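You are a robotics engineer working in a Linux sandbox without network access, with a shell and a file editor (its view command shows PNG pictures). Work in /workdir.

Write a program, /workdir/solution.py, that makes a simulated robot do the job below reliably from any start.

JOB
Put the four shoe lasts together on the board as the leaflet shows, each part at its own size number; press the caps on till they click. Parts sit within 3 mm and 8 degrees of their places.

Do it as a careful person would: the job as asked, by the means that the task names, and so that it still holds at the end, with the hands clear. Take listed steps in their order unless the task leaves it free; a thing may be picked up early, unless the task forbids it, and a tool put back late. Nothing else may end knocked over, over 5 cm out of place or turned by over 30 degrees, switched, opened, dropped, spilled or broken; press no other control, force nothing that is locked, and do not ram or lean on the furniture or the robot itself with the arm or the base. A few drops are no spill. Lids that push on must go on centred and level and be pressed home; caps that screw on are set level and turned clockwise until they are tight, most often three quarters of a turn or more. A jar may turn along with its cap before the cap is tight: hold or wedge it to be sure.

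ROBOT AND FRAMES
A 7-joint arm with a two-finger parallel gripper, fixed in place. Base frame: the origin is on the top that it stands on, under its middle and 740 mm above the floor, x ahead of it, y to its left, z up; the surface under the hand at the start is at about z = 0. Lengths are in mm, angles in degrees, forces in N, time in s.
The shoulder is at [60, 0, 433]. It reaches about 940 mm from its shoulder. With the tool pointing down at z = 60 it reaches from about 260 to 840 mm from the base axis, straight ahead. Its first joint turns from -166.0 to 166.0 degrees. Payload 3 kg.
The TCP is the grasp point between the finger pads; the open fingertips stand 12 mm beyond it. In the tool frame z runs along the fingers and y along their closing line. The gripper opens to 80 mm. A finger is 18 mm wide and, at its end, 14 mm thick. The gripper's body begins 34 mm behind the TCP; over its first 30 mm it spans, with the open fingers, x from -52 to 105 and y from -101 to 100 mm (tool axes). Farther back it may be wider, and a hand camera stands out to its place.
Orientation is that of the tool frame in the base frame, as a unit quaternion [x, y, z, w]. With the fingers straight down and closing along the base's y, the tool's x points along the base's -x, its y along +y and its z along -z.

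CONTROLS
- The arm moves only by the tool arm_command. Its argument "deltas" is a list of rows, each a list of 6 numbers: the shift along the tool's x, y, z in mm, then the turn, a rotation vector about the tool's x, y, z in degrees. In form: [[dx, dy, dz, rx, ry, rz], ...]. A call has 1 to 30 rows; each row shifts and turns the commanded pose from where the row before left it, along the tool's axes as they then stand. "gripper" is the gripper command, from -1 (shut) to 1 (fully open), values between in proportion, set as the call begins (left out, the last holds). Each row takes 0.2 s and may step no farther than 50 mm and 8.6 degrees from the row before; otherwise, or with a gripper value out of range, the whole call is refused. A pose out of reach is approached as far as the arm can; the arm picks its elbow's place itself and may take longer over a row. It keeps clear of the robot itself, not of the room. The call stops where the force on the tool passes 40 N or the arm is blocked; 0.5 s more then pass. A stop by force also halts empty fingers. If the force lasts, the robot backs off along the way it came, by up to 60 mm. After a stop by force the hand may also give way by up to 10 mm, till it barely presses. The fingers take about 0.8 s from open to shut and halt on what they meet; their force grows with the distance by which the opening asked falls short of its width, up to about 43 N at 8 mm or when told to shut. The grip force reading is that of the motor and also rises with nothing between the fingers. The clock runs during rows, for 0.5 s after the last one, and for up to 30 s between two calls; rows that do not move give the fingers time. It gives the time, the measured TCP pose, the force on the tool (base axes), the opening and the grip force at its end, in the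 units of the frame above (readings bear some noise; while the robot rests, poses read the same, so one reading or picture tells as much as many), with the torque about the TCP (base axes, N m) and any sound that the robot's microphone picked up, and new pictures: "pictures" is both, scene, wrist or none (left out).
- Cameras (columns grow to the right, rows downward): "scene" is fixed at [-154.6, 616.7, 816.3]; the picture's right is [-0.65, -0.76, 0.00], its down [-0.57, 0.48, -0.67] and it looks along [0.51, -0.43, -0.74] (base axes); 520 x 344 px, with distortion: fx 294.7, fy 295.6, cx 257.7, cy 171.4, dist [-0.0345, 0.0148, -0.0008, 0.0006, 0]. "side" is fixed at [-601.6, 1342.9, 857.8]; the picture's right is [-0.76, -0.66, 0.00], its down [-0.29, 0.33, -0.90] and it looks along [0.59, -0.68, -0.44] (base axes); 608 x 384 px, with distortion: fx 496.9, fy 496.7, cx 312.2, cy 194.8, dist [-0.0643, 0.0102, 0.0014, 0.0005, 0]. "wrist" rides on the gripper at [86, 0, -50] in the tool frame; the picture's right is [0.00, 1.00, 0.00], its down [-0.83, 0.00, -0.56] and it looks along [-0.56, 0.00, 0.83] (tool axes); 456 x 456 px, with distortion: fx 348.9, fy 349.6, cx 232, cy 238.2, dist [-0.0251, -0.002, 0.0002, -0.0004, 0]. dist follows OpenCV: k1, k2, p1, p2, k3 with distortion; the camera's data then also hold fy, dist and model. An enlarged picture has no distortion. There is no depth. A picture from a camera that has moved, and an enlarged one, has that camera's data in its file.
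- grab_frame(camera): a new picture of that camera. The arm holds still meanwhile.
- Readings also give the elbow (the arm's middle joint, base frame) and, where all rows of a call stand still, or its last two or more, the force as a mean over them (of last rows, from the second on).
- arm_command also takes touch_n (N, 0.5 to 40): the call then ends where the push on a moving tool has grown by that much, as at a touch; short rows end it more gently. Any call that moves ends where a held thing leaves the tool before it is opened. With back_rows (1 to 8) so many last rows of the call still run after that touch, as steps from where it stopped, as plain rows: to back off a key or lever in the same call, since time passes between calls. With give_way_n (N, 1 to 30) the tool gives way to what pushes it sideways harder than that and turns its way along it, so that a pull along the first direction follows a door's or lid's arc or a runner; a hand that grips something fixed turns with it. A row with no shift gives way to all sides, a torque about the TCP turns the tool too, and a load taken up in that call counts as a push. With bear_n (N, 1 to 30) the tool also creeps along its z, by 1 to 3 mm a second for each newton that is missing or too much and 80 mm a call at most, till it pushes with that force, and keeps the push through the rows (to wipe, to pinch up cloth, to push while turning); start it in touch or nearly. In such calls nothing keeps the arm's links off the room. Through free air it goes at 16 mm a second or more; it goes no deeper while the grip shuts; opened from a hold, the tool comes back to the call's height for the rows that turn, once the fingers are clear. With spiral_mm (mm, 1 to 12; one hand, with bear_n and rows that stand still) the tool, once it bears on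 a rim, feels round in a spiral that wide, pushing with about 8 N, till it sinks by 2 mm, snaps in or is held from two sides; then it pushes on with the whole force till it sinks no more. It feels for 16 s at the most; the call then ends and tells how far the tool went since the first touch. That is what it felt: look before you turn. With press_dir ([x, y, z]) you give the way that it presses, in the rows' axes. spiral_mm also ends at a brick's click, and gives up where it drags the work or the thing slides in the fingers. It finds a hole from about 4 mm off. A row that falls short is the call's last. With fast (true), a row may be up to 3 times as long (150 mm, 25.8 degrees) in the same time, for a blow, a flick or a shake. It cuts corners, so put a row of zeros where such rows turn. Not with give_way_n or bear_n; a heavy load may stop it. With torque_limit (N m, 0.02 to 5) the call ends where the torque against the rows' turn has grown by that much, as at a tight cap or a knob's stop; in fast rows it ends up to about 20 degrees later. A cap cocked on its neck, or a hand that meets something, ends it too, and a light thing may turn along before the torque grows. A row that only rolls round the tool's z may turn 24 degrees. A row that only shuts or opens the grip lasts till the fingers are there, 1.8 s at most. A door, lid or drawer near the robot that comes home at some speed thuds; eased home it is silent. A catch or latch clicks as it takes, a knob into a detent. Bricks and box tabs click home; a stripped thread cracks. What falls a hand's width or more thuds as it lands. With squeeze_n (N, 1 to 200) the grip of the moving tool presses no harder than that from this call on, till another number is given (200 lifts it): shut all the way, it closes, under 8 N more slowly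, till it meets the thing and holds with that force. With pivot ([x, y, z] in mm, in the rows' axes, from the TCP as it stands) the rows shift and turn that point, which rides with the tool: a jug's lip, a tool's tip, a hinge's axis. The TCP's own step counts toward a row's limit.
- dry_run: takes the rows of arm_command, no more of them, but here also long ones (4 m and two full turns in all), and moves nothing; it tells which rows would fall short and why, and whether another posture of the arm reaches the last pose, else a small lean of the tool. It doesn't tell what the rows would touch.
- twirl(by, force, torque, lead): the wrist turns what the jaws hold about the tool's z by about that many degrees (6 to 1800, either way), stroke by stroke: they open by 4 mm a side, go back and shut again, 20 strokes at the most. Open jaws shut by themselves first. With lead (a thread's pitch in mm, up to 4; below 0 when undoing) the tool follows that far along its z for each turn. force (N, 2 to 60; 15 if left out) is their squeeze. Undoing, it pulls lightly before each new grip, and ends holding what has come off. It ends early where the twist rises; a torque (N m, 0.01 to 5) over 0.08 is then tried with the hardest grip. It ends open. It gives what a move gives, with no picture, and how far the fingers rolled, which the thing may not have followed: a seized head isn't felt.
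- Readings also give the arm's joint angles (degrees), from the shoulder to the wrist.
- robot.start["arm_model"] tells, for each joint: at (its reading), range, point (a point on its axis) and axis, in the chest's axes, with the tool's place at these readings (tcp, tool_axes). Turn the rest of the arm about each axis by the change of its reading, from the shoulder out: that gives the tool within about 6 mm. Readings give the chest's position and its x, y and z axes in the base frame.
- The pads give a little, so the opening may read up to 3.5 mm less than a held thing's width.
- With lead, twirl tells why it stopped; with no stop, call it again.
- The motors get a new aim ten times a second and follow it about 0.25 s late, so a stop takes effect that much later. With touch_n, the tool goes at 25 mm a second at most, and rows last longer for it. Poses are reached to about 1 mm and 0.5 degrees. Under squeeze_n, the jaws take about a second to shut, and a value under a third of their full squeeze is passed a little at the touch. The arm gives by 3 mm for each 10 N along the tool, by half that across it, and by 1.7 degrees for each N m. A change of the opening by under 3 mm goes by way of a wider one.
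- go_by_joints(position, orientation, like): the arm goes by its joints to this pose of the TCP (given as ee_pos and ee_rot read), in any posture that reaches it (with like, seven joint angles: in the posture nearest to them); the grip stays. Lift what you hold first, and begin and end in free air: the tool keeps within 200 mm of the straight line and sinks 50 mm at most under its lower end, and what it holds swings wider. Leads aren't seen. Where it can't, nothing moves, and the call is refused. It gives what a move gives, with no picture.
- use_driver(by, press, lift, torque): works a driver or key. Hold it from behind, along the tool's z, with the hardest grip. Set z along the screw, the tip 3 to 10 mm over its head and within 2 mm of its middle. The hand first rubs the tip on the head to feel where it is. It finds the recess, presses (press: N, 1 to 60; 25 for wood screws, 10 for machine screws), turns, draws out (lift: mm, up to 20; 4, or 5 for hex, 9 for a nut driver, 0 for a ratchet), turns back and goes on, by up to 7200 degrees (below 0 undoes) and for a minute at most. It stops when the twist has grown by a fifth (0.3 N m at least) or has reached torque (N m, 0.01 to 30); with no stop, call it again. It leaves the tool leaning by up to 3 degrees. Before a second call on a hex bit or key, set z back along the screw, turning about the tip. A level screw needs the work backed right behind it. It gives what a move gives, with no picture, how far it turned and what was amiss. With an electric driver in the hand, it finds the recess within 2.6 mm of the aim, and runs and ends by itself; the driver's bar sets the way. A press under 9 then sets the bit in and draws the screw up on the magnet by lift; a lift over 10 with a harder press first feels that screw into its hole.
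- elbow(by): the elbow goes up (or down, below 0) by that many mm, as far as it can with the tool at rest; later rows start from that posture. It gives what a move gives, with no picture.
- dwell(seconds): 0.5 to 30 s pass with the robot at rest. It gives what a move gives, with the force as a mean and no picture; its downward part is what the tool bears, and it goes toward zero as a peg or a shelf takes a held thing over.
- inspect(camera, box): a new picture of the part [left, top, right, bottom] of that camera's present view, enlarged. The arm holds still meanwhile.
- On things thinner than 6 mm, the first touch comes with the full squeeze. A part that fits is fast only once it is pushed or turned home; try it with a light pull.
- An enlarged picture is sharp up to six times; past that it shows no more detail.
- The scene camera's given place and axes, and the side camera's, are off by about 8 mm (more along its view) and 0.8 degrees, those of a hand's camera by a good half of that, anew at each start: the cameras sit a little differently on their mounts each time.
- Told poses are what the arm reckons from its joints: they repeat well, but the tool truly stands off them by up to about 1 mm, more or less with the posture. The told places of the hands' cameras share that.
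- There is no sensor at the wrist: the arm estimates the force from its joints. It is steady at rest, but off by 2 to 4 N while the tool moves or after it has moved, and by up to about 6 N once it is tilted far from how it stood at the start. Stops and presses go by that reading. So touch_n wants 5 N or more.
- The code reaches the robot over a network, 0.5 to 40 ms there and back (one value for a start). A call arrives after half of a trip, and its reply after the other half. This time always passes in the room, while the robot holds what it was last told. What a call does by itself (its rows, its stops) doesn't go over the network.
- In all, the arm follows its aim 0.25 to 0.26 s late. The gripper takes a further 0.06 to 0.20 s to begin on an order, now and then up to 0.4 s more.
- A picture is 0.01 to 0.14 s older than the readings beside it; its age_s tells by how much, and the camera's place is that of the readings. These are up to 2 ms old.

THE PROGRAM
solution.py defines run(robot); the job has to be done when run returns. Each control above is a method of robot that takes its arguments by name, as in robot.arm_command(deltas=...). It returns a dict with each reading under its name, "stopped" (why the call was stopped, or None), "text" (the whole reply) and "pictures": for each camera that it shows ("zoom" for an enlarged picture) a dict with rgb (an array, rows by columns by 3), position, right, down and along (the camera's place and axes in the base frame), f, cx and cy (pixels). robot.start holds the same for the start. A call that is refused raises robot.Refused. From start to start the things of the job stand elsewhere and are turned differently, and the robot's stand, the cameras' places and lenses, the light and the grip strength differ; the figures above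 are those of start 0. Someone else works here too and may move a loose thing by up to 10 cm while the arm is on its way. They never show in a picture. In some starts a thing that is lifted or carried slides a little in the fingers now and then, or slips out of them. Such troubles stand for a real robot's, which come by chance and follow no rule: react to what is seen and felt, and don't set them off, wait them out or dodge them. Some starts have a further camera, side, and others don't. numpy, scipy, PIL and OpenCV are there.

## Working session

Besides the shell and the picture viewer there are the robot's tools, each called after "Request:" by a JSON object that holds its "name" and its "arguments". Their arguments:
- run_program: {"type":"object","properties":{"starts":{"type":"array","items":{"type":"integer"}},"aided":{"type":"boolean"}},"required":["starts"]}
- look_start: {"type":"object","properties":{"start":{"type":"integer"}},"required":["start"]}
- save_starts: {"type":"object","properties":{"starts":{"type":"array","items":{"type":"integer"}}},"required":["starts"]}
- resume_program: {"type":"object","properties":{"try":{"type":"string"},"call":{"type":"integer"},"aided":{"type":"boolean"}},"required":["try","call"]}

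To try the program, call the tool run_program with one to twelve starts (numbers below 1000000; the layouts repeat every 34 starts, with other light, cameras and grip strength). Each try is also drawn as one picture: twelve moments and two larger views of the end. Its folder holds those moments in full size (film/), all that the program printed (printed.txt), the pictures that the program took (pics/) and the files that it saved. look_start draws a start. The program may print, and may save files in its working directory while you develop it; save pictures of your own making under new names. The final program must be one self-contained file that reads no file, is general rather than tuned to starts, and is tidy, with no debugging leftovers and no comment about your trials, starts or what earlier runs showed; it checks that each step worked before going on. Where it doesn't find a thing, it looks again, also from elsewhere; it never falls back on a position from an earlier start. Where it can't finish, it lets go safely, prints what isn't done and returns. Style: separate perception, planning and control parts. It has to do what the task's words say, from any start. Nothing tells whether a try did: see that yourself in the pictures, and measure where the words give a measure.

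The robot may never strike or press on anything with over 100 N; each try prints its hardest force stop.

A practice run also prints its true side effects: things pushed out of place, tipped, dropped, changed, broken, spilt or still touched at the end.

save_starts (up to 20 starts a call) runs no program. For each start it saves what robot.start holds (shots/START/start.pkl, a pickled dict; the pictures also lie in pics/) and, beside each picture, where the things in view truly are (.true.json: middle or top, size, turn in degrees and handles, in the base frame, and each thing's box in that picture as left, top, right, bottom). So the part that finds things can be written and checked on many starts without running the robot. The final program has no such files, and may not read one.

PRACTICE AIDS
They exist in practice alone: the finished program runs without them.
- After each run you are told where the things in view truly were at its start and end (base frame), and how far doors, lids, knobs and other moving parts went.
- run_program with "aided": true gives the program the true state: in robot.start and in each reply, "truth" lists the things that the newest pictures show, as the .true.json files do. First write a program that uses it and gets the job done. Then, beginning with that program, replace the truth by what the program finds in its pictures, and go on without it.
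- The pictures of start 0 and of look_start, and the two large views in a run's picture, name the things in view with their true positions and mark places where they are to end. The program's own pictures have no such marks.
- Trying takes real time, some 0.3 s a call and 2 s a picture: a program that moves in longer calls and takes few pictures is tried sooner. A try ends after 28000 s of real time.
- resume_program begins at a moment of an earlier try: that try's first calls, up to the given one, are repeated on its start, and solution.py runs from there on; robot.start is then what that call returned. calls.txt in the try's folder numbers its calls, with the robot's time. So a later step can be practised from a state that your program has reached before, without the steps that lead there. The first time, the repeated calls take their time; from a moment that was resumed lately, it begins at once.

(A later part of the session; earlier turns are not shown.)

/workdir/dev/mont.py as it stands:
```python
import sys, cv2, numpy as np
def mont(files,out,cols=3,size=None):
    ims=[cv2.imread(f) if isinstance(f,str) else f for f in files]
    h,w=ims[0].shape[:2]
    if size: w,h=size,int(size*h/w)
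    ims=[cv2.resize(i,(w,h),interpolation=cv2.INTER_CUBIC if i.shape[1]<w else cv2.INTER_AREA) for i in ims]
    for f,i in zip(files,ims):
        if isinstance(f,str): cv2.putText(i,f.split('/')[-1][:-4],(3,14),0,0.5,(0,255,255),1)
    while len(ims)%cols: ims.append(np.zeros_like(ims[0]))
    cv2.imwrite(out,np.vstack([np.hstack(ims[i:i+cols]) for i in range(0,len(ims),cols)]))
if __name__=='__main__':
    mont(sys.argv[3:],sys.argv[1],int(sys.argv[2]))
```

```bash
cd /workdir && cat dev/m2_plan.py
```

```text
# ======================================================================================================================
# Planning
#
# A grasp is the tool's pose in the frame of the thing. A path is a list of tool poses.
# ======================================================================================================================

OPEN = 80.0
STAND_OFF = 100.0
TWIST_MIDDLE = 45.0
HAND_BOXES = [np.array(box, float) for box in (
    [[-21, -101, -150], [21, 101, -34]],    # palm, with the handle and the cable behind it
    [[-52, -18, -82], [-21, 18, -43]],      # block on the palm
    [[72, -13, -85], [110, 13, -50]],       # camera
    [[21, -13, -99], [82, 13, -68]],        # its stalk
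    [[-48, -48, -290], [48, 48, -100]])]    # flange
WRIST_BOX = np.array([[0.0, -70.0, -290.0], [150.0, 70.0, -150.0]])
STAND_BOX = np.array([[-200.0, -135.0, 70.0], [140.0, 215.0, 100.0]])
POST_BOX = np.array([[-190.0, 145.0, 100.0], [-140.0, 195.0, 800.0]])


def pointing_down(yaw, pitch=0.0):
    """The tool with its camera looking toward yaw; with pitch above 0 the fingertips lead that way too."""
    return turn(z=yaw) @ turn(y=180.0 - pitch)


def yaw_of(tool):
    return heading(tool[:3, 1]) - 90.0


def bearing(tool):
    return heading(tool[:3, 3] - SHOULDER)


def twist_of(tool, near=TWIST_MIDDLE):
    """How far the wrist is wound: the tool's yaw against its bearing from the shoulder."""
    return near + wrapped(yaw_of(tool) - bearing(tool) - near)


def wrist_frame(tool):
    """The tool frame turned about its z so that x points to the side from which the forearm comes."""
    return tool @ turn(z=heading(carry(inverse(tool), SHOULDER + [0, 0, 250])))


def within_reach(tool):
    """A quick estimate, to be confirmed by the robot's own dry run."""
    return 212 < np.linalg.norm(carry(wrist_frame(tool), [88.0, 0.0, -207.0]) - SHOULDER) < 719


def box_points(box, spacing):
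    counts = np.ceil(np.ptp(box, axis=0) / spacing).astype(int) + 1
    return np.array(list(itertools.product(*(np.linspace(*ends, n) for ends, n in zip(box.T, counts)))))


def line(start, goal, count):
    """The poses of a straight move, without its start."""
    step = difference(start, goal)
    return [stepped(start, step * share) for share in np.linspace(0, 1, count + 1)[1:]]


class Obstacles:
    """All that the hand and its load must keep clear of, as points with a margin each."""

    def __init__(self, scene, without=(), margin=3.0):
        sheet = leaflet_points(np.linspace(-0.5, 0.5, 29)[:, None], np.linspace(0, 1, 21)).reshape(-1, 3)
        strut = box_points(np.array([[-LEAFLET_DEPTH, -20.0, 0.0], [-LEAFLET_LEAN + 30, 20.0, 200.0]]), 20)
        groups = [(carry(scene.leaflet, np.vstack([sheet, strut])), 18.0),
                  (box_points(STAND_BOX, 15), 7.0), (box_points(POST_BOX, 25), 20.0)]
        groups += [(carry(scene.lane(size) @ shift(x=peg_x(size)), corners(PEG_BOX)), margin) for size in SIZES]
        groups += [(carry(thing.pose, thing.shape.points), margin) for thing in scene.known() if thing not in without]
        self.points = np.vstack([points for points, _ in groups])
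        self.margins = np.concatenate([np.full(len(points), room) for points, room in groups])
        self.to_board = inverse(scene.board)
        self.wall = carry(self.to_board @ scene.leaflet, [-LEAFLET_DEPTH, 0.0, 0.0])[0]
        self.tree = KDTree(self.points)

    def _gap(self, frame, box):
        near = self.tree.query_ball_point(carry(frame, box.mean(axis=0)), np.linalg.norm(box[1] - box[0]) / 2 + 30)
        distances = box_distance(carry(inverse(frame), self.points[near]), box) - self.margins[near]
        from_wall = carry(self.to_board @ frame, corners(box))[:, 0].min() - self.wall
        return min(distances.min(initial=10.0), from_wall - 12.0)

    def clearance(self, tool, opening, load=None):
        """The least room (mm) beyond the margins that the hand has. load: a held thing's pose in the tool and its box."""
        boxes = finger_boxes(opening) + HAND_BOXES
        outline = carry(self.to_board @ tool, np.vstack([corners(box) for box in boxes]))
        gaps = [self._gap(tool, box) for box in boxes] + [self._gap(wrist_frame(tool), WRIST_BOX)]
        gaps += [outline[:, 2].min() + BOARD_TOP - 1.0, box_distance(outline, BOARD_BOX).min() - 1.0]
        if load:
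            gaps.append(self._gap(tool @ load[0], load[1]))
        return min(gaps)


def swings(start, goal, twist):
    """Paths round the shoulder from start to goal, the most direct one first. twist: the wrist's at the start."""
    def place(tool, wound):
        return np.array([bearing(tool), np.linalg.norm((tool[:3, 3] - SHOULDER)[:2]), tool[2, 3], wound])

    first, last = place(start, twist_of(start, twist)), place(goal, twist_of(goal))
    leans = [turn(z=-yaw_of(tool)) @ pose(rotation=tool[:3, :3]) for tool in (start, goal)]
    lean = difference(*leans)

    def tool_at(station):
        angle, radius, height, wound, share = station
        position = SHOULDER[:2] + radius * np.array([np.cos(np.radians(angle)), np.sin(np.radians(angle))])
        return shift(*position, height) @ turn(z=angle + wound) @ stepped(leans[0], lean * share)

    for height, radii in itertools.product((0, 170, 230, 310, 390), ((0, 900), (330, 900), (330, 500), (330, 380))):
        ends = [np.r_[end[0], np.clip(end[1], *radii), max(end[2], height), end[3], share]
                for end, share in ((first, 0), (last, 1))]
        path = []
        for one, other in itertools.pairwise([np.r_[first, 0], *ends, np.r_[last, 1]]):
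            span = other - one
            length = np.linalg.norm([np.radians(span[0]) * max(one[1], other[1]), span[1], span[2]])
            angle = np.hypot(span[0] + span[3], np.linalg.norm(lean[3:]) * span[4])
            count = int(np.ceil(max(length / 44, angle / 8) - 1e-6))
            path += [tool_at(one + span * (k + 1) / count) for k in range(count)]
        yield path or [goal]


def routes(start, goal, twist, obstacles, opening, load=None):
    """Those swings that are within reach and have room all the way."""
    needed = min(0.0, *(obstacles.clearance(tool, opening, load) for tool in (start, goal))) - 1.0
    for path in swings(start, goal, twist):
        if all(within_reach(tool) for tool in path[1:-1]) and \
                all(obstacles.clearance(tool, opening, load) >= needed for tool in path):
            yield path


@dataclass
class Grasp:
    """A way to hold a thing. One that fits serves for assembling it, the others only for moving it."""
    tool: np.ndarray
    opening: float
    width: float
    cost: float
    fits: bool = True


def pinch(position, yaw, pitch, roll=0.0):
    """The tool whose fingertips meet at this position."""
    return shift(*position) @ pointing_down(yaw, pitch) @ turn(x=roll) @ shift(z=-12.0)


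def cap_grasps():
    grasps = []
    for yaw, pitch in itertools.product(range(0, 360, 10), (0, -15, 15, -30, 30, -42, 42, -55, 55)):
        slant = np.sin(np.radians(pitch))
        tool = pinch((0, 0, 2.2 + (9 - 7 * abs(slant)) * abs(slant)), yaw, pitch) @ shift(x=-7 * slant)
        grasps.append(Grasp(tool, 40.0, 2 * CAP_RADIUS, abs(pitch) / 10, abs(pitch) <= 30))
    return grasps


def part_grasps(kind, size):
    """Grasps across the part, best low down and near its centre of mass, with the camera facing the joint."""
    length, height = last_length(size), joint_height(size)
    if kind == HEEL:
        spots = [(-0.19 * length, height - 27, 0), (-0.19 * length, height - 21, 1.6), (-13.0, height - 26, 2)]
    else:
        spots = [(0.135 * length, height / 2 - 11.2, 0), (0.135 * length, height / 3 + 2, 2), (0.27 * length, 9.0, 3)]
    grasps = []
    for (x, z, cost), yaw, pitch, roll in itertools.product(spots, (0, 180), (0, -15, 15, -30, 30, -45, 45), (0, -9, 9)):
        _, half, _, top, _, exponent = last_profile(size, JOINT + (x + np.array([0.0, 9.0])) / length)
        width = 2 * (half * (1 - (z / top) ** exponent) ** (1 / exponent)).max()
        facing = (yaw == 180) == (kind == HEEL)
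        fits = roll == 0 and abs(pitch) <= 30 and (kind == HEEL or (facing and cost < 3 and pitch <= 15))
        for room in (18.0, 9.0):
            grasps.append(Grasp(pinch((x, 0, z), yaw, pitch, roll), min(OPEN, 2 * half.max() + room), width,
                                cost + abs(pitch) / 10 + abs(roll) / 2 + 2 * (not facing) + (room < 18), fits))
    return grasps


@lru_cache(maxsize=None)
def grasps_of(kind, size):
    return cap_grasps() if kind == CAP else part_grasps(kind, size)


def backed_off(tool):
    return tool @ shift(z=-STAND_OFF)


def winding_cost(tool):
    """Grows toward the ends of the wrist's turn."""
    return max(0.0, abs(twist_of(tool) - TWIST_MIDDLE) - 150) / 15


def approachable(tool, opening, obstacles, slack=0.0):
    """Whether the hand can go straight in to this pose from its stand-off."""
    way = [tool] + line(tool, backed_off(tool), 4)
    return all(map(within_reach, way)) and all(obstacles.clearance(step, opening) >= -slack for step in way)


def goal_of(scene, thing):
    """Where a thing is to end."""
    if thing.kind == HEEL:
        return scene.lane(thing.size)
    heel = scene.thing(HEEL, thing.size).pose
    if thing.kind == FOREPART:
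        return heel @ shift(x=0.8)
    return heel @ shift(peg_x(thing.size), 0, seat_height(thing.size))


def goals_for(scene, thing, tool_in_thing):
    """The poses in which a held thing may end: a cap may be turned about its pin to suit the hand."""
    if thing.kind != CAP:
        return [goal_of(scene, thing)]
    return [goal_of(scene, thing) @ turn(z=yaw - yaw_of(tool_in_thing)) for yaw in (180, 0, 135, 225, 90, 270)]


def pick_plans(scene, thing, fitting, obstacles=None):
    """Grasps with which the thing can be taken and, if fitting is asked for, assembled; the best one first."""
    obstacles = obstacles or Obstacles(scene, without=[thing])

    def cost(grasp):
        tool = thing.pose @ grasp.tool
        return grasp.cost + winding_cost(tool) + abs(twist_of(tool)) / 400 * (thing.kind == CAP)

    for grasp in sorted((grasp for grasp in grasps_of(thing.kind, thing.size) if grasp.fits or not fitting), key=cost):
        if approachable(thing.pose @ grasp.tool, grasp.opening, obstacles) and (not fitting or any(
                approachable(goal @ grasp.tool, grasp.width + 10, obstacles, slack=1.5)
                for goal in goals_for(scene, thing, grasp.tool))):
            yield grasp


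def blockers(scene, thing):
    """The loose neighbours without any one of which the thing could be taken."""
    near = [other for other in scene.known(but=thing)
            if not other.placed and np.linalg.norm(other.centre - thing.centre) < 200]
    return [other for other in near
            if next(pick_plans(scene, thing, False, Obstacles(scene, without=[thing, other])), None)]


def free_spots(scene, thing):
    """Upright poses for a thing on the table, with room all round and handy for the next grasp; near ones first."""
    others = Obstacles(scene, without=[thing]).points[:, :2]
    others = np.vstack([others, carry(scene.board, box_points(BOARD_BOX, 30))[:, :2]])
    table = ConvexHull(scene.table).equations
    spots = []
    for angle, radius in itertools.product(range(-130, 131, 5), range(320, 660, 30)):
        frame = shift(*SHOULDER[:2]) @ turn(z=angle) @ shift(x=radius)
        room = np.linalg.norm(others - frame[:2, 3], axis=1).min()
        if room > 85 and (table[:, :2] @ frame[:2, 3] + table[:, 2]).max() < 15:
            spots.append((np.linalg.norm(frame[:3, 3] - thing.centre) + abs(radius - 450) - 6 * min(room, 140), frame))
    ahead = 180 * (thing.kind == HEEL)
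    return [frame @ turn(z=yaw + ahead) @ shift(*-thing.shape.centre[:2])
            for _, frame in sorted(spots, key=lambda spot: spot[0])[:12] for yaw in (120, 90, 180, 0)]


def viewpoints(point, distance, yaws=range(0, 360, 30)):
    """Tool poses from which the camera has a point in the middle of its picture, the handiest first."""
    tools = []
    for yaw, pitch in itertools.product(yaws, (-15, 0, -30)):
        camera = pointing_down(yaw, pitch) @ TOLD_MOUNT
        tool = shift(*(point - distance * camera[:3, 2] - camera[:3, 3])) @ pointing_down(yaw, pitch)
        tools.append((abs(twist_of(tool)) / 30 + abs(pitch + 10) / 10, tool))
    return [tool for _, tool in sorted(tools, key=lambda entry: entry[0]) if within_reach(tool)]


def sweep(radius, pitch, bearings):
    """Tool poses high over the table, in an arc round the shoulder."""
    return [shift(*SHOULDER[:2], 460) @ turn(z=angle) @ shift(x=radius) @ pointing_down(0, pitch) for angle in bearings]
```

```bash
cd /workdir && cat dev/m3_ctrl.py; cat dev/m4_dev.py; cat dev/build.sh
```

```text
# ======================================================================================================================
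# Control
# ======================================================================================================================

IN_HAND = np.array([3.0, 0.5, 3.0, 0.7, 6.0, 0.7])
CARRY_HEIGHT = 105.0
ATTEMPTS = 6


class Trouble(Exception):
    """A step did not work."""


class Moved(Trouble):
    """A thing is not where it was seen."""


def grip_command(opening):
    return 2 * min(opening, OPEN) / OPEN - 1


class Arm:
    """Moves, grips and looks. Keeps track of the commanded pose, since the robot takes steps relative to it."""

    def __init__(self, robot):
        self.robot = robot
        self.mount_error, self.gains = np.zeros(6), np.ones(3)
        self._read(robot.start)
        self.aim = self.pose

    def _read(self, reply):
        self.reply = reply
        self.pose = pose(reply["ee_pos"], Rotation.from_quat(reply["ee_rot"]).as_matrix())
        self.opening, self.joints = reply["width"], reply["joint angles"]
        self.heard = " ".join(row for row in reply["text"].splitlines() if row.startswith("heard"))

    @property
    def twist(self):
        return twist_of(self.pose, np.clip(-self.joints[6], -100, 190))

    def _rows(self, path):
        return [difference(one, other).tolist() for one, other in itertools.pairwise([self.aim] + path)]

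    def reaches(self, path):
        stride = int(np.ceil(len(path) / 29))
        try:
            text = self.robot.dry_run(deltas=self._rows(path[::-stride][::-1]))["text"]
            if "every row is in reach" not in text: log(" DRY", len(path), self.joints, round(twist_of(path[-1])), text[-230:])  #DEV
            return "every row is in reach" in text
        except self.robot.Refused:
            return False

    def follow(self, path, **options):
        """Go through the poses and settle. Returns why the arm stopped on the way, or None."""
        steps = []
        for one, other in itertools.pairwise([self.aim] + path):
            step = difference(one, other)
            steps += line(one, other, int(max(np.linalg.norm(step[:3]) / 49, np.linalg.norm(step[3:]) / 8.5)) + 1)
        steps.append(steps[-1])
        for first in range(0, len(steps), 30):
            part = steps[first:first + 30]
            self._read(self.robot.arm_command(deltas=self._rows(part), **options))
            self.aim = part[-1]
            if self.reply["stopped"] or "out of reach" in self.reply["text"]:
                self.aim = self.pose
                log(" STOP", self.reply["ee_pos"], self.reply["contact_force"], self.opening, (self.reply["stopped"] or self.reply["text"][-200:])[:70])  #DEV
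                return self.reply["stopped"] or "out of reach"
        return None

    def move(self, path, **options):
        stop = self.follow(path, **options)
        if stop:
            raise Trouble(f"the arm stopped: {stop}")

    def grip(self, opening):
        self._read(self.robot.arm_command(deltas=[[0.0] * 6] * 2, gripper=grip_command(opening)))

    def raise_elbow(self):
        """Undo the sideways swing that the elbow gathers in long moves."""
        if abs(self.joints[2]) > 20 or abs(self.joints[4]) > 35:
            before = self.joints  #DEV
            self._read(self.robot.elbow(by=150))
            log(" elbow", before, self.joints, difference(self.aim, self.pose))  #DEV

    def look(self):
        view = View(self.robot.grab_frame(camera="wrist")["pictures"]["wrist"], self.opening)
        view.calibrate(self.mount_error)
        view.balance(self.gains)
        self.aim = self.pose = view.tool
        keep(self, view)  #DEV
        return view


class Job:
    def __init__(self, robot):
        self.arm = Arm(robot)
        self.scene = None
        self.current, self.held, self.in_hand = None, None, None

    # ---- Getting about -----------------------------------------------------------------------------------------------

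    def route(self, goal, then=()):
        """A free path to the goal, from whose end the arm also reaches the further poses; None if there is none."""
        arm = self.arm
        load = (self.in_hand, self.held.shape.box) if self.held else None
        obstacles = Obstacles(self.scene, without=[self.held], margin=10.0)
        paths = routes(arm.pose, goal, arm.twist, obstacles, arm.opening, load)
        return next((path for path in itertools.islice(paths, 2) if arm.reaches(path + list(then))), None)

    def travel(self, path, **options):
        self.arm.move(path, **options)
        self.arm.raise_elbow()

    def look_at(self, point, distance, yaws=range(0, 360, 30)):
        obstacles = Obstacles(self.scene, margin=25.0)
        for tool in viewpoints(point, distance, yaws):
            path = obstacles.clearance(tool, OPEN) >= 0 and self.route(tool)
            if path:
                self.travel(path, gripper=1.0)
                return self.arm.look()
        return None

    # ---- Finding things ----------------------------------------------------------------------------------------------

    def survey(self):
        """Sweep the table from high up, find the board and the leaflet, and calibrate the camera on the board."""
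        arm = self.arm
        arm.move([shift(z=460 - arm.pose[2, 3]) @ arm.pose], gripper=1.0)
        side = 1 if bearing(arm.pose) < 0 else -1
        views, board = [], None
        for radius, pitch, bearings in ((385, -20, range(-120, 121, 40)), (385, -5, range(100, -101, -40))):
            for tool in sweep(radius, pitch, side * np.array(bearings)):
                arm.follow(next(swings(arm.pose, tool, arm.twist)))
                views.append(arm.look())
            arm.gains = grey_gains(views)
            for view in views:
                view.balance(arm.gains)
            board = rough_board(views)
            if board is not None:
                break
        else:
            raise Trouble("the board was not found")
        board, arm.mount_error, _ = fit_board_and_mount(views, board, arm.mount_error)
        self.scene = Scene(board, find_leaflet(views, board))
        self.scene.find_parts(views)
        ahead = heading(board[:3, 0]) + 180
        for yaw in (180, 90, 0):
            views.append(self.look_at(carry(board, [10.0, 0.0, 0.0]), 310, ahead + yaw + np.array([0, -20, 20])))
        views = [view for view in views if view]
        board, arm.mount_error, agreeing = fit_board_and_mount(views, board, arm.mount_error)
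        log("mount", arm.mount_error, agreeing, len(views), board[:2, 3], heading(board[:, 0]))  #DEV
        if agreeing < 600:
            raise Trouble("the outlines on the board were not recognised")
        self.scene = Scene(board, find_leaflet(views, board))
        self.scene.find_parts(views)
        self.scene.find_caps(views)
        self.scene.note_table()
        log("missing", [str(t) for t in self.scene.missing()])  #DEV

    def search(self, thing, near=None):
        """Look for a missing thing: first near the given point, then all over the table."""
        scene = self.scene

        def found(view):
            if view:
                scene.update(view)
            return thing.pose is not None

        if near is not None:
            for distance, yaws in ((380, range(0, 360, 30)), (330, heading(near) + np.arange(70, 291, 20))):
                if found(self.look_at(near, distance, yaws)):
                    return
        side = 1 if bearing(self.arm.pose) < 0 else -1
        for radius, pitch, bearings in ((385, -38, range(-120, 121, 40)), (400, -10, range(125, -126, -25))):
            for tool in sweep(radius, pitch, side * np.array(bearings)):
                path = self.route(tool)
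                if path:
                    self.travel(path, gripper=1.0)
                    if found(self.arm.look()):
                        return
        raise Trouble("it was not found")

    # ---- Taking and letting go ---------------------------------------------------------------------------------------

    def plan_take(self, thing, fitting):
        """The best grasp that the arm reaches and the path to its stand-off, or None."""
        for grasp in itertools.islice(pick_plans(self.scene, thing, fitting), 30):
            tool = thing.pose @ grasp.tool
            path = self.route(backed_off(tool), line(backed_off(tool), tool, 2))
            if path:
                return grasp, path
        return None

    def take(self, thing, grasp, path):
        arm, scene = self.arm, self.scene
        planned = thing.pose
        log("take", thing, thing.pose[:3, 3], "cost", grasp.cost, grasp.fits, "twist", twist_of(thing.pose @ grasp.tool))  #DEV
        self.travel(path, gripper=grip_command(grasp.opening))
        scene.update(arm.look())
        if thing.pose is None or np.abs(difference(planned, thing.pose)).max() > 12:
            raise Moved("it is no longer where it was")
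        log(" hover", difference(planned, thing.pose), arm.joints)  #DEV
        tool = thing.pose @ grasp.tool
        if not approachable(tool, grasp.opening, Obstacles(scene, without=[thing]), slack=2.0):
            raise Moved("something is in the way")
        arm.move([backed_off(tool), tool @ shift(z=-70)])
        arm.move([tool], touch_n=12)
        match = scene.match([arm.look()], thing, thing.pose, reaches=(4, 2, 1.5))
        log(" at grasp", difference(thing.pose, match.pose), match.support, match.in_sight, difference(tool, arm.pose))  #DEV
        if match.support < 0.3 or np.abs(difference(thing.pose, match.pose)).max() > 5:
            raise Moved("it is not between the fingers")
        thing.pose = match.pose
        in_hand = inverse(grasp.tool)
        in_hand[[0, 2], 3] = (inverse(arm.pose) @ thing.pose)[[0, 2], 3]
        arm.grip(0.0)
        log(" width", arm.opening, grasp.width, arm.reply["gripper_force"])  #DEV
        if not -5 < arm.opening - grasp.width < 4:
            raise Trouble("the fingers did not close on it")
        self.held, self.in_hand = thing, in_hand
        arm.move([shift(z=10) @ tool, shift(z=10) @ backed_off(tool)])

    def measure_load(self, view):
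        """Measure how the held thing sits in the fingers."""
        thing, tool = self.held, view.tool
        slack = IN_HAND * (0.5 if thing.kind == CAP else 1)
        slides = ([0, 0, 0], [0, 6, 0], [6, 0, 0], [-6, 0, 0], [0, 0, 12], [0, 0, -12], [0, 12, 0], [0, 6, 12], [0, 6, -12])
        best = Match(tool @ self.in_hand)
        for x, z, pitch in slides:
            start = tool @ shift(x, 0, z + 12) @ turn(y=pitch) @ shift(z=-12) @ self.in_hand
            match = self.scene.match([view], thing, start, slack=slack, axes=tool[:3, :3], reaches=(5, 2.5, 1.5, 1.5))
            best = max(best, match, key=lambda one: one.support)
            if best.support > (0.55 if thing.kind == CAP else 0.8):
                break
        log(" in hand", difference(tool @ self.in_hand, best.pose), best.support, best.in_sight, self.arm.opening)  #DEV
        if best.support < 0.45:
            raise Trouble("it has shifted in the fingers")
        thing.pose, self.in_hand = best.pose, inverse(tool) @ best.pose

    def holding(self, frame):
        """The tool pose that brings the held thing to this pose."""
        return frame @ inverse(self.in_hand)

    def load_error(self, frame):
        return difference(frame, self.arm.pose @ self.in_hand)

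    def bring(self, goals, hover):
        """Carry the held thing to the first of the goals that is in reach, and hold it at hover from there."""
        obstacles = Obstacles(self.scene, without=[self.held], margin=0.0)
        for goal in goals:
            low, end = self.holding(goal @ hover), self.holding(goal)
            high = shift(z=max(0.0, CARRY_HEIGHT - (goal @ hover)[2, 3])) @ low
            path = approachable(end, self.arm.opening + 10, obstacles) and self.route(high, [low, end])
            if path:
                self.travel(path)
                self.arm.move([low])
                return goal
        raise Trouble("no place for it is in reach")

    def release(self, frame):
        """Open, and back out from the thing that now has this pose."""
        self.held.pose, self.held = frame, None
        self.arm.grip(self.arm.opening + 12)
        self.arm.move([backed_off(self.arm.pose)])

    def set_down(self):
        """Put the held thing on a free spot of the table."""
        thing = self.held
        spot = self.bring(free_spots(self.scene, thing), shift(z=25))
        log(" set down", thing, spot[:3, 3], heading(spot[:, 0]))  #DEV
        self.arm.follow([self.holding(spot @ shift(z=-1.0))], touch_n=10)
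        self.release(spot)
        self.scene.update(self.arm.look())

    # ---- The three steps of the leaflet ------------------------------------------------------------------------------

    def fit_heel(self, heel):
        """Lower the heel over its peg."""
        arm, scene = self.arm, self.scene
        hover = shift(z=PEG_BOX[1, 2] + 8)
        self.bring([goal_of(scene, heel)], hover)
        for offset in ((0, 0), (0, 0), (1.2, 0), (-1.2, 0), (0, 1.2), (0, -1.2)):
            view = arm.look()
            self.measure_load(view)
            board = board_in_view(view, scene.board, view.clutter(scene.known()))
            log(" board", difference(scene.board, board), arm.joints)  #DEV
            goal = board @ shift(y=LANE_Y[heel.size])
            arm.move([self.holding(goal @ shift(*offset, -4) @ hover)])
            arm.follow([self.holding(goal @ shift(*offset, -0.7))], touch_n=12)
            self.measure_load(arm.look())
            log(" seated", self.load_error(goal), arm.reply["contact_force"])  #DEV
            if self.load_error(goal)[2] < 3:
                self.release(goal)
                return self.confirm(heel)
            arm.move([shift(z=hover[2, 3] - self.load_error(goal)[2]) @ arm.pose, self.holding(goal @ hover)])
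        raise Trouble("it does not go on its peg")

    def fit_forepart(self, forepart):
        """Slide the forepart's tenon down the dovetail of its heel."""
        arm, scene = self.arm, self.scene
        heel, top = scene.thing(HEEL, forepart.size), joint_height(forepart.size)
        hover = shift(22, 0, top + 6)
        self.bring([goal_of(scene, forepart)], hover)
        for offset in ((0, 0), (0.5, 0), (0, 0.6), (0, -0.6), (-0.4, 0), (1.0, 0)):
            view = arm.look()
            forepart.pose = view.tool @ self.in_hand
            self.measure_load(view)
            match = scene.match([view], heel, heel.pose, reaches=(3, 1.5, 1.5))
            log(" heel", difference(heel.pose, match.pose), match.support, match.in_sight, arm.joints)  #DEV
            if match.support < 0.5:
                raise Trouble("its heel is not on the peg")
            heel.pose = match.pose
            goal = goal_of(scene, forepart)
            aim = goal @ shift(*offset)
            for height in (top + 6, top + 3, top + 0.8):
                arm.move([self.holding(aim @ shift(z=height))])
                arm.look()
                log(" over", self.load_error(aim @ shift(z=height)))  #DEV
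            blocked = arm.follow([self.holding(aim @ shift(z=top - 6.5))], touch_n=10)
            self.measure_load(arm.look())
            log(" entry", self.load_error(goal @ shift(z=top)), arm.reply["contact_force"])  #DEV
            if not blocked and abs(self.load_error(goal)[4]) < 3:
                arm.follow([self.holding(goal @ shift(z=-0.5))], touch_n=12)
                log(" seated", self.load_error(goal), arm.reply["contact_force"])  #DEV
                if self.load_error(goal)[2] < 4:
                    self.release(goal)
                    return self.confirm(forepart)
            arm.move([shift(z=top + 8 - self.load_error(goal)[2]) @ arm.pose, self.holding(goal @ hover)])
        raise Trouble("it does not go into the dovetail")

    def fit_cap(self, cap):
        """Press the cap on its pin till it clicks."""
        arm, scene = self.arm, self.scene
        hover = shift(z=PIN_HEIGHT + 22)
        goal = self.bring(goals_for(scene, cap, inverse(self.in_hand)), hover)
        for _ in range(3):
            view = arm.look()
            self.measure_load(view)
            seat = scene.match([view], Thing(SEAT, cap.size), goal, reaches=(3, 1.5, 1))
            log(" seat", difference(goal, seat.pose), seat.support, seat.in_sight)  #DEV
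            aim = seat.pose if seat.support > 0.5 else goal
            arm.move([self.holding(aim @ shift(z=PIN_HEIGHT + 3))])
            arm.follow([self.holding(aim @ shift(z=-12))], touch_n=32)
            log(" pressed", self.load_error(aim), arm.reply["contact_force"], arm.heard)  #DEV
            if "snap" in arm.heard or "click" in arm.heard:
                arm.follow([self.holding(aim)])
                self.release(aim)
                return self.confirm(cap)
            arm.move([self.holding(aim @ hover)])
        raise Trouble("it does not click")

    def confirm(self, thing):
        """Check in a picture that the thing is at its place."""
        match = self.scene.match([self.arm.look()], thing, thing.pose, reaches=(3, 1.5, 1.5))
        error = difference(thing.pose, match.pose)
        log(" confirm", thing, error, match.support, match.in_sight)  #DEV
        thing.placed = match.support > 0.45 and np.linalg.norm(error[:2]) < 2.5
        if not thing.placed:
            raise Trouble("it does not sit at its place")
        thing.pose = match.pose

    # ---- The whole job -----------------------------------------------------------------------------------------------

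    def advance(self, due):
        """Assemble one of the things that are due or, if none is ready for that, make one ready."""
        for self.current in due:
            plan = self.current.pose is not None and self.plan_take(self.current, fitting=True)
            if plan:
                self.take(self.current, *plan)
                return {HEEL: self.fit_heel, FOREPART: self.fit_forepart, CAP: self.fit_cap}[self.held.kind](self.held)
        thing = self.current = due[0]
        thing.failures += 1
        if thing.pose is None:
            return self.search(thing, thing.last_seen)
        for loose in itertools.chain([thing], blockers(self.scene, thing)):
            plan = self.plan_take(loose, fitting=False)
            if plan:
                self.take(loose, *plan)
                return self.set_down()
        raise Trouble("no grasp reaches it")

    def recover(self):
        """Get to a state with empty fingers in free air, and see what lies below."""
        arm, thing = self.arm, self.held
        if thing and arm.opening < 8:
            thing.last_seen, thing.pose, self.held = arm.pose[:3, 3] * [1, 1, 0], None, None
        if self.held:
            arm.follow([shift(z=max(0.0, CARRY_HEIGHT - (arm.pose @ self.in_hand)[2, 3])) @ arm.pose])
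            return self.set_down()
        arm.grip(max(arm.opening, 30) + 10)
        if arm.pose[2, 3] < 125:
            arm.follow([arm.pose @ shift(z=arm.pose[2, 3] - 135)])
        self.scene.update(arm.look())

    def do_step(self, kind):
        scene = self.scene
        while True:
            due = [thing for thing in scene.things if thing.kind == kind and not thing.placed
                   and thing.failures < ATTEMPTS and (kind == HEEL or scene.thing(HEEL, thing.size).placed)]
            if not due:
                return
            try:
                self.advance(sorted(due, key=lambda thing: thing.failures))
            except Trouble as trouble:
                print(f"{self.current}: {trouble}")
                log(f"TROUBLE {self.current}: {trouble}")  #DEV
                self.current.failures += 0.5 if isinstance(trouble, Moved) else 1
                self.recover()

    def work(self):
        self.survey()
        for kind in (HEEL, FOREPART, CAP):
            self.do_step(kind)


def run(robot):
    job = Job(robot)
    try:
        job.work()
    except Trouble as trouble:
        print(trouble)
    finally:  #DEV
        dump(job)  #DEV
    left = [str(thing) for thing in job.scene.things if not thing.placed] if job.scene else ["everything"]
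    print("Not done: " + ", ".join(left) if left else "All four lasts are together.")


import pickle, time
_LOG = []; _VIEWS = []
def log(*a):
    with np.printoptions(precision=2, suppress=True, linewidth=200):
        _LOG.append(" ".join(f"{x:.2f}" if isinstance(x, float) else str(x) for x in a))
    open("log.txt", "a").write(_LOG[-1] + "\n")
_JOB = []
def keep(arm, view):
    import copy
    job = _JOB[0] if _JOB else None
    st = None
    if job and job.scene:
        st = dict(things=[(t.kind, t.size, t.pose, t.placed) for t in job.scene.things], board=job.scene.board, leaflet=job.scene.leaflet,
                  held=job.held and (job.held.kind, job.held.size), in_hand=job.in_hand)
    pic = dict(rgb=view.raw.astype(np.uint8), f=view.focal[0], fy=view.focal[1], cx=view.middle[0] + .5, cy=view.middle[1] + .5, dist=view.distortion,
               position=view.told[:3, 3], right=view.told[:3, 0], down=view.told[:3, 1], along=view.told[:3, 2])
    _VIEWS.append(dict(pic=pic, opening=arm.opening, mount=arm.mount_error, gains=arm.gains, state=st, t=arm.reply["time"]))
    log(f"  [view {len(_VIEWS) - 1} t={arm.reply['time']}]")
def dump(job):
    pickle.dump(_VIEWS, open("views.pkl", "wb"))
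_init = Job.__init__
def _new(self, robot):
    _init(self, robot); _JOB.append(self)
Job.__init__ = _new
cd /workdir; cat dev/m0_head.py dev/m1_perc.py dev/m2_plan.py dev/m3_ctrl.py dev/m4_dev.py > dev/sol.py
if [ "$1" = final ]; then cat dev/m0_head.py dev/m1_perc.py dev/m2_plan.py dev/m3_ctrl.py | grep -v '#DEV$' > solution.py; else cp dev/sol.py solution.py; fi
python -c "import sys; sys.path.insert(0,'dev'); import sol"
```

```bash
cd /workdir && ls runs | tail -20; for s in 11; do echo == $s; grep -v '^  \[view' runs/012_start$s/log.txt | cut -c1-220 | head -170; done; cat dev/dbg.py; cat dev/p5.py; cat dev/p1.py
```

```text
009_start0
009_start1
009_start11
009_start12
009_start17
009_start18
009_start2
009_start20
009_start27
009_start3
009_start6
009_start9
010_start11
010_start6
011_start11
011_start17
012_start0
012_start1
012_start11
012_start6
== 11
 DRY 24 [152.3, -19.6, -29.1, 129.8, -7.5, 87.9, 7.6] 147 would fall short: row 22 (row 22: the arm would meet the robot's body; short by 35.0 mm and 0.0 degrees; another posture of the arm reaches the last pose)
 DRY 24 [152.3, -19.6, -29.1, 129.8, -7.5, 87.9, 7.6] 147 would fall short: row 22 (row 22: the arm would meet the robot's body; short by 35.0 mm and 0.0 degrees; another posture of the arm reaches the last pose)
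 DRY 24 [152.3, -19.6, -29.1, 129.8, -7.5, 87.9, 7.6] 166 would fall short: row 21 (row 21: the arm would meet the robot's body; short by 34.0 mm and 1.0 degrees; another posture of the arm reaches the last pose)
 DRY 24 [152.3, -19.6, -29.1, 129.8, -7.5, 87.9, 7.6] 166 would fall short: row 21 (row 21: the arm would meet the robot's body; short by 34.0 mm and 1.0 degrees; another posture of the arm reaches the last pose)
 elbow [46.9, -54.4, -94.7, 150.9, -74.1, 57.7, -102.9] [56.0, -7.5, -97.5, 157.0, -19.1, 23.7, -138.2] [-0.25  3.03  3.9  -0.25 -0.39  0.16]
 elbow [6.4, -17.2, -41.2, 166.0, -37.4, 42.0, -25.8] [-9.9, -14.7, -23.2, 166.8, -30.0, 39.1, -31.2] [-0.08 -1.01  0.58  0.26  0.1  -0.04]
 elbow [-10.5, -14.7, -21.3, 166.2, -9.2, 42.9, 2.7] [-10.5, -14.7, -21.3, 166.1, -9.2, 42.9, 2.6] [-0.27  0.43  0.01 -0.28 -0.09 -0.02]
mount [-0.32  1.04  5.18 -0.39 -0.12 -0.61] 2403 10 [ 345.82 -162.12] 135.10
missing []
take heel 21 [  61.58 -431.08   -0.  ] cost 0.00 True twist -84.39
 elbow [-45.1, 27.7, -38.9, 144.1, 53.0, 21.4, 46.2] [-69.8, 21.2, -18.0, 147.2, 27.3, 13.8, 64.4] [-0.01  0.25 -1.7  -0.22 -0.23 -0.11]
 hover [-0.81  0.14  0.   -0.   -0.    2.47] [-69.8, 21.2, -18.0, 147.2, 27.3, 13.8, 64.4]
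 at grasp [-0.57 -0.07  0.   -0.   -0.    0.18] 0.99 0.69 [-0.32  0.26 -0.55  0.05 -0.06 -0.14]
 width 35.50 36.79 20.80
 in hand [ 0.    0.02  0.35  0.03 -0.18 -0.01] 0.99 0.42 35.50
 board [-0.93  0.67  0.    0.    0.   -0.04] [-15.7, 29.8, 1.0, 147.9, -13.1, 2.4, 43.5]
 STOP [462.4, -84.1, 50.4] [0.3, -1.2, -1.9] 35.50 stopped in row 2: the force on the tool changed by as much as was aske
 in hand [ 0.2   0.01  0.27  0.03 -0.19  0.03] 0.97 0.53 35.50
 seated [ 0.06 -0.17  0.26  0.04 -0.17  0.05] [0.3, -1.2, -1.9]
 confirm heel 21 [ 0.33  0.   -0.    0.    0.    0.38] 0.97 0.81
take heel 23 [675.46  25.66   0.  ] cost 0.00 True twist -43.36
 hover [-0.74 -1.05  0.    0.   -0.   -2.09] [-7.6, 41.1, 8.3, 105.4, -10.0, 34.5, 49.9]
 at grasp [-0.04 -0.2  -0.    0.    0.    0.22] 0.99 0.68 [ 0.04  0.1  -0.35 -0.12  0.07 -0.29]
 width 36.70 38.62 20.90
 in hand [-0.07  0.02 -0.17  0.03  0.19 -0.01] 1.00 0.41 36.70
 board [-0.54  0.34  0.    0.    0.    0.02] [-25.3, 27.5, -0.9, 155.2, -10.3, -2.8, 29.3]
 in hand [ 0.04 -0.    0.11  0.02 -0.05 -0.02] 0.99 0.50 36.70
 seated [-0.1  -0.4   0.19 -0.03  0.12  0.17] [-0.3, -0.5, 1.8]
 confirm heel 23 [-0.26 -0.41 -0.    0.    0.    0.31] 0.97 0.84
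take heel 25 [-102.8  -310.41   -0.  ] cost 0.00 True twist -6.47
 hover [ 0.42  0.8   0.    0.   -0.   -0.3 ] [-103.9, 14.8, -10.3, 157.2, 17.6, 8.7, -6.6]
 at grasp [-1.48 -0.55  0.    0.    0.   -0.17] 0.99 0.67 [-0.17  0.05 -0.26  0.05 -0.27  0.11]
 width 38.90 40.41 21.10
 in hand [-0.12  0.08 -0.02  0.04  0.06  0.04] 1.00 0.39 38.90
 board [-0.44  0.44  0.    0.    0.   -0.02] [-38.9, 26.1, -2.2, 158.4, -12.0, -4.2, 16.2]
 in hand [-0.02  0.01  0.18 -0.   -0.06  0.03] 0.99 0.46 38.90
 seated [-0.02 -0.16  0.3  -0.01  0.22  0.38] [-0.6, -1.2, 1.8]
 confirm heel 25 [ 0.05 -0.19  0.    0.   -0.    0.64] 0.97 0.80
take heel 27 [403.96 366.93  -0.  ] cost 0.00 True twist 218.72
 elbow [-22.1, 46.0, 58.9, 134.5, -69.1, 41.0, -172.8] [11.9, 25.7, 27.2, 138.8, -33.0, 21.0, -195.0] [ 0.2   1.52 -1.4   0.02  0.32  0.19]
 hover [ 0.01 -0.43  0.   -0.   -0.    0.45] [11.9, 25.7, 27.2, 138.8, -33.0, 21.0, -195.0]
 at grasp [-0.11 -0.09 -0.    0.    0.    0.06] 0.99 0.67 [-1.17 -0.26  0.84  0.14 -0.07 -0.12]
 width 39.80 42.17 20.70
 elbow [-8.4, 14.5, -33.7, 159.6, 44.0, 11.1, -40.0] [-26.9, 11.6, -19.1, 161.5, 27.0, 8.1, -27.8] [ 0.37  1.18 -2.29  0.17 -0.19 -0.34]
 in hand [-0.08  0.04 -0.11 -0.01  0.28  0.05] 1.00 0.39 39.80
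 board [-0.35  0.2   0.    0.    0.    0.02] [-47.1, 26.1, 3.4, 155.5, 41.9, -2.4, -41.3]
 in hand [-0.25  0.03 -0.04  0.04  0.25  0.02] 0.99 0.48 39.80
 seated [-0.3  -0.25  0.23 -0.11  0.14 -0.15] [0.0, -0.3, 3.0]
 confirm heel 27 [-0.09  0.37  0.    0.   -0.   -0.02] 0.98 0.74
take forepart 21 [517.81  77.67  -0.  ] cost 0.00 True twist 155.32
 hover [ 0.01  0.24  0.   -0.   -0.   -1.1 ] [-13.2, 24.9, 17.9, 143.6, -31.8, 14.7, -131.9]
 at grasp [ 0.11  0.42  0.   -0.    0.   -0.1 ] 0.96 0.41 [-0.03  0.06 -0.25 -0.04 -0.33 -0.17]
 width 45.40 46.38 20.90
 in hand [ 0.04  0.27  0.33 -0.    0.02 -0.18] 0.99 0.42 45.40
 heel [ 0.37 -0.35 -0.    0.    0.   -0.68] 0.93 0.56 [-11.4, 23.9, -2.2, 157.2, -33.5, -1.7, -115.1]
 over [ 0.67  0.06  0.38 -0.14 -0.18 -0.15]
 over [-0.36 -0.28 -0.69 -0.11 -0.2  -0.17]
 over [-0.19  0.6   0.52  0.31  0.3   0.33]
 in hand [ 0.07  0.03  0.   -0.04 -0.14 -0.03] 0.99 0.36 45.10
 entry [ 0.56 -0.29 -6.48 -0.26  0.07 -0.23] [-0.4, -1.4, -2.1]
 seated [-0.5  -0.74  0.11 -0.06 -0.37  0.36] [0.2, -0.6, 0.6]
 confirm forepart 21 [ 0.14  0.02 -0.    0.    0.    0.4 ] 0.98 0.69
take forepart 23 [   8.87 -295.73    0.  ] cost 0.00 True twist 223.59
 elbow [-107.7, 12.9, -8.1, 168.5, -52.3, -2.2, -184.7] [-107.6, 12.9, -8.1, 168.5, -52.2, -2.2, -184.7] [ 2.53 -0.71 -2.55 -0.1   0.06 -0.43]
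 hover [-0.63  0.48  0.    0.    0.   -0.81] [-107.6, 12.9, -8.1, 168.5, -52.2, -2.2, -184.7]
 at grasp [ 0.4   0.49  0.   -0.    0.   -0.04] 0.93 0.37 [-0.87  0.62  0.91 -0.1   0.    0.17]
 width 48.00 48.86 21.00
 elbow [-50.6, 14.6, 16.1, 164.1, -60.4, 4.3, -110.0] [-26.9, 12.5, -0.3, 168.2, -29.2, -0.5, -133.3] [ 1.68 -0.63  0.14  0.17 -0.19  0.1 ]
 in hand [-0.02  0.3   0.11 -0.03 -0.14 -0.2 ] 0.99 0.39 48.00
 heel [ 0.87 -0.4  -0.    0.    0.   -0.54] 0.95 0.55 [-16.8, 21.4, -10.0, 165.6, -30.6, -7.5, -131.0]
 over [-0.61  0.34 -0.08  0.23  0.2   0.18]
 over [ 0.7  -0.89  0.19 -0.12 -0.39  0.2 ]
 over [-0.35  0.47  0.42  0.19  0.12 -0.16]
 in hand [ 0.08  0.02 -0.03 -0.03 -0.28 -0.01] 0.99 0.32 48.00
 entry [ 0.32 -0.34 -7.21  0.16 -0.18 -0.16] [0.5, -1.3, -1.7]
 seated [-1.14 -0.12  0.61 -0.39  0.06  0.34] [-0.8, -1.1, -2.9]
 confirm forepart 23 [-0.57  0.26 -0.   -0.    0.    0.37] 0.95 0.71
take forepart 27 [ 120.85 -527.24   -0.  ] cost 0.00 True twist -32.46
 elbow [-51.0, 37.9, -30.7, 122.4, 39.4, 30.0, 5.7] [-67.8, 33.3, -15.0, 124.0, 19.4, 25.2, 19.1] [-0.21  2.13  0.35  0.14  0.22 -0.06]
 hover [ 0.59  0.37 -0.    0.    0.   -0.35] [-67.8, 33.3, -15.0, 124.0, 19.4, 25.2, 19.1]
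 at grasp [ 0.39  0.44  0.   -0.    0.   -0.04] 0.99 0.38 [ 0.12  0.32 -0.09  0.21 -0.19  0.12]
 width 52.60 53.81 21.20
 elbow [-79.3, 12.3, 5.6, 167.3, -71.3, 1.3, -137.6] [-51.5, 10.5, -13.4, 173.3, -32.3, -4.3, -167.4] [-0.79 -0.27  1.56 -0.21  0.09  0.12]
 in hand [0.12 0.02 0.19 0.02 0.08 0.02] 0.98 0.36 52.60
 heel [ 0.78 -0.57 -0.   -0.    0.    0.1 ] 0.98 0.47 [-45.9, 18.9, -17.7, 171.1, -31.1, -10.8, -167.0]
 over [-0.52 -1.12 -0.36  0.1   0.2   0.34]
 over [ 0.97  0.52 -0.2  -0.36  0.15 -0.14]
 over [ 0.06  0.27  0.39  0.24 -0.21 -0.13]
 in hand [-0.01  0.01  0.07  0.02  0.04  0.02] 0.99 0.30 52.60
 entry [-0.6  -0.22 -6.64  0.16  0.29  0.34] [-1.0, -1.5, -3.0]
 STOP [230.8, -242.4, 45.3] [-0.5, -1.5, -2.6] 52.60 stopped in row 3: the force on the tool changed by as much as was aske
 seated [-0.09 -0.05  0.91 -0.22  0.14 -0.07] [-0.5, -1.5, -2.6]
 confirm forepart 27 [ 1.01 -0.6  -0.    0.    0.    0.7 ] 0.93 0.72
take forepart 25 [635.82 -62.06   0.  ] cost 3.00 False twist -46.41
 elbow [9.9, 50.2, 4.1, 103.3, 111.5, -32.6, -52.9] [9.9, 50.1, 4.0, 103.4, 111.4, -32.6, -52.8] [-0.83  0.65  1.86  0.08  0.19 -0.1 ]
 hover [ 0.48 -0.84  0.    0.    0.    1.34] [9.9, 50.1, 4.0, 103.4, 111.4, -32.6, -52.8]
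 at grasp [ 0.8   0.05  0.    0.    0.   -0.72] 0.98 0.46 [ 0.2  -0.94 -0.12  0.16  0.21  0.18]
 width 49.20 51.34 20.70
 elbow [57.6, 50.3, -47.9, 124.6, 122.4, 23.1, -88.9] [35.7, 39.6, -27.0, 120.1, 128.7, 9.2, -108.9] [ 0.6   0.52  1.1   0.38 -0.16 -0.34]
 set down forepart 25 [600.     1.18   0.  ] 0.00
 STOP [615.8, 1.6, 27.6] [-1.7, -0.5, -1.3] 49.20 stopped in row 2: the force on the tool changed by as much as was aske
take forepart 25 [598.88   1.88   0.  ] cost 0.00 True twist -0.66
 elbow [34.6, 39.4, -31.7, 120.4, 40.0, 31.1, -26.1] [17.8, 34.6, -15.8, 122.1, 20.4, 25.8, -13.3] [-0.33 -0.28  0.5   0.23 -0.    0.09]
 hover [0.37 0.15 0.   0.   0.   0.18] [17.8, 34.6, -15.8, 122.1, 20.4, 25.8, -13.3]
 at grasp [ 0.24  0.25 -0.   -0.   -0.    0.18] 0.99 0.40 [ 0.17  0.92 -0.41  0.14  0.03 -0.21]
 width 49.90 51.34 20.90
 in hand [ 0.08  0.4  -0.13  0.06 -0.23 -0.25] 0.99 0.39 49.90
 heel [ 0.69 -0.19 -0.   -0.    0.   -0.45] 0.96 0.49 [-30.0, 19.6, -13.7, 171.1, -26.3, -11.2, -152.6]
 over [-0.5  -0.59  0.05  0.18 -0.19 -0.08]
 over [ 0.21 -0.54 -0.34  0.11  0.16  0.26]
 over [ 0.32  0.52 -0.06 -0.21  0.09 -0.04]
 in hand [-0.    0.06  0.02  0.02  0.05 -0.04] 0.99 0.34 49.90
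 entry [-0.63 -0.04 -6.06 -0.14  0.15 -0.11] [-0.5, -0.2, -1.7]
 seated [ 0.26 -0.56  0.62  0.03 -0.34 -0.12] [-1.4, -1.8, -2.7]
 confirm forepart 25 [ 0.88 -0.58 -0.    0.    0.   -0.05] 0.98 0.72
take cap 21 [403.02 203.73  -0.  ] cost 0.00 True twist -0.71
 hover [-0.34 -0.22 -0.   -0.   -0.    0.  ] [46.0, 22.9, -8.9, 151.4, 28.4, 7.1, -20.2]
 at grasp [ 0.26  0.76 -0.   -0.    0.   -0.  ] 0.89 1.00 [-0.75  0.45 -0.65 -0.12 -0.2  -0.27]
 width 19.20 20.00 21.30
 elbow [23.9, 26.2, -26.8, 146.4, 48.5, 15.2, -2.9] [14.0, 24.0, -18.6, 147.7, 37.8, 12.1, 4.8] [-0.83  0.15 -0.35  0.15  0.06 -0.21]
 in hand [ 0.31  0.17 -0.48 -0.88  1.52 -0.  ] 0.92 0.50 19.20
 seat [ 0.44  0.58 -0.   -0.    0.   -0.  ] 0.94 1.00
 pressed [ 1.12  0.64 -3.81  0.42 -0.18 -0.45] [-5.0, -1.0, 21.6] heard: snap
 confirm cap 21 [-0.07 -0.41 -0.    0.   -0.    0.  ] 0.92 1.00
take cap 23 [ 219.09 -520.21   -0.  ] cost 0.00 True twist -27.00
 elbow [-32.2, 42.8, -36.9, 122.3, 51.7, 31.7, -7.7] [-54.5, 35.2, -15.9, 125.1, 24.9, 22.5, 9.5] [ 0.4  -1.79  1.2  -0.34 -0.13  0.39]
 hover [-0.13 -0.57 -0.   -0.   -0.    0.  ] [-54.5, 35.2, -15.9, 125.1, 24.9, 22.5, 9.5]
 at grasp [ 0.22 -0.77 -0.    0.   -0.    0.  ] 0.87 1.00 [ 0.33  0.5   0.23  0.12  0.19 -0.14]
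 width 19.40 20.00 20.70
 in hand [-0.03 -0.16 -0.68  1.72 -0.3   0.  ] 0.96 0.49 19.40
 seat [-0.3  -0.65 -0.    0.   -0.    0.  ] 0.94 1.00
 pressed [ 0.02 -2.12 -3.89 -0.42 -0.19  0.19] [-4.6, -0.5, 22.8] heard: snap
 confirm cap 23 [-0.1   0.05 -0.   -0.    0.    0.  ] 0.94 1.00
take cap 25 [ 158.35 -454.28   -0.  ] cost 0.00 True twist -22.22
 hover [ 0.1  -0.35 -0.   -0.   -0.   -0.  ] [-60.0, 28.0, -13.0, 139.7, 25.9, 14.3, 2.7]
 at grasp [-0.01  0.57 -0.    0.   -0.    0.  ] 0.86 1.00 [ 0.51 -0.46  0.53 -0.16  0.12  0.24]
 width 19.20 20.00 21.40
 in hand [-0.06 -0.38 -0.38  1.81 -0.32  0.  ] 0.94 0.48 19.20
 seat [-0.21 -0.38 -0.    0.   -0.   -0.  ] 0.93 1.00
 STOP [342.3, -223.5, 86.9] [-0.1, -0.5, 1.7] 19.00 stopped in row 2: the force on the tool passed its limit at 40 N (the 
 pressed [-0.16 -1.65 -2.52 -0.38  0.02 -0.09] [-0.1, -0.5, 1.7] heard: snap
 confirm cap 25 [ 0.34  0.12 -0.   -0.    0.    0.  ] 0.93 1.00
TROUBLE cap 27: no grasp reaches it
TROUBLE cap 27: no grasp reaches it
TROUBLE cap 27: no grasp reaches it
import sys,time,pickle; sys.path.insert(0,'dev')
import sol
from sol import *
from mont import mont
sol.log=lambda *a:None
np.set_printoptions(suppress=True,linewidth=200,precision=2)
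_c={}
def load(run,k):
    if run not in _c: _c[run]=pickle.load(open(f'runs/{run}/views.pkl','rb'))
    d=_c[run][k]; v=View(d['pic'],d['opening']); v.opening=d['opening']; last=_c[run][-1]
    v.calibrate(last['mount']); v.balance(last['gains']); st=d['state']; sc=held=None
    if st:
        sc=Scene(st['board'],st['leaflet'])
        for t,(a,b,p,pl) in zip(sc.things,st['things']): t.pose,t.placed=p,pl
        if st['held']: held=sc.thing(*st['held']); held.pose=v.tool@st['in_hand']
    return v,sc,held
def draw(v,items,scale=1.5,gain=1.3,reach=2):
    im=cv2.resize((v.rgb*gain).clip(0,255).astype(np.uint8)[...,::-1],None,fx=scale,fy=scale,interpolation=cv2.INTER_CUBIC)
    for th,T,hid in items:
        P,N,g,_=measure_outline(v,th,T,reach,np.zeros_like(v.green) if hid is None else hid)
        for p,n,e in zip(P,N,g):
            a=(v.project(p)+.5)*scale-.5
            if np.isfinite(e):
                b=(v.project(p+n*e*5)+.5)*scale-.5; cv2.line(im,tuple(np.round(a).astype(int)),tuple(np.round(b).astype(int)),(0,0,255) if e>0 else (255,200,0),1)
            else: cv2.circle(im,tuple(np.round(a).astype(int)),1,(255,0,255),-1)
    return im
def show(run,ks,out='pics/a.png',cols=3,scale=1.1,gain=1.3,model=True):
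    ims=[]
    for k in ks:
        v,sc,held=load(run,k); im=draw(v,[(t,t.pose,sc.hidden(v,t)) for t in sc.known()] if sc and model else [],scale,gain)
        cv2.putText(im,str(k),(4,16),0,.6,(0,255,255),1); ims.append(im)
    mont(ims,out,cols)
if __name__=='__main__': show(sys.argv[1],list(map(int,sys.argv[2:])))
import sys,time,pickle; sys.path.insert(0,'dev')
from sol import *
np.set_printoptions(suppress=True,linewidth=200,precision=2)
D=pickle.load(open('/tmp/sv.pkl','rb'))
for s,(V,b,lf,tr) in D.items():
    sc=Scene(b,lf); sc.find_parts(V); sc.find_caps(V); out=[]; t=time.time()
    for th in sc.things:
        if th.pose is None: out.append('-'); continue
        g=next(pick_plans(sc,th,True),None)
        if g is None:
            g=next(pick_plans(sc,th,False),None); out.append('MOVE' if g else 'NONE')
        else: out.append(f'{g.cost:.1f}')
        th.pose=goal_of(sc,th); th.placed=True
    print(s,out,round(time.time()-t,1))
import sys,time,pickle,glob,json; sys.path.insert(0,'dev')
from sol import *
np.set_printoptions(suppress=True,linewidth=200,precision=2)
out={}
for s in [0,1,2,3,6,9,11,12,17,18,20,27]:
    L=pickle.load(open(f'runs/009_start{s}/survey.pkl','rb')); t=time.time()
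    V=[View(l['pic'],80) for l in L]; g=grey_gains(V)
    for v in V: v.balance(g)
    b=rough_board(V); t1=time.time()
    b2,m,n=fit_board_and_mount(V,b,np.zeros(6)); t2=time.time()
    lf=find_leaflet(V,b2); 
    tr=[t for l in L for t in (l['truth'] or []) if t['name']=='leaflet'][:1]
    print(s,g,difference(b,b2)[[0,1,5]],m,n,difference(b2,lf)[[0,1,5]],carry(lf,[-96.5,0,0]),heading(lf[:,0]).round(1),[(t['centre'],t['yaw']) for t in tr],round(t1-t,1),round(t2-t1,1),round(time.time()-t2,1))
    out[s]=(V,b2,lf,{tuple(t['centre']):t for l in L for t in l['truth']})
pickle.dump(out,open('/tmp/sv.pkl','wb'))
```

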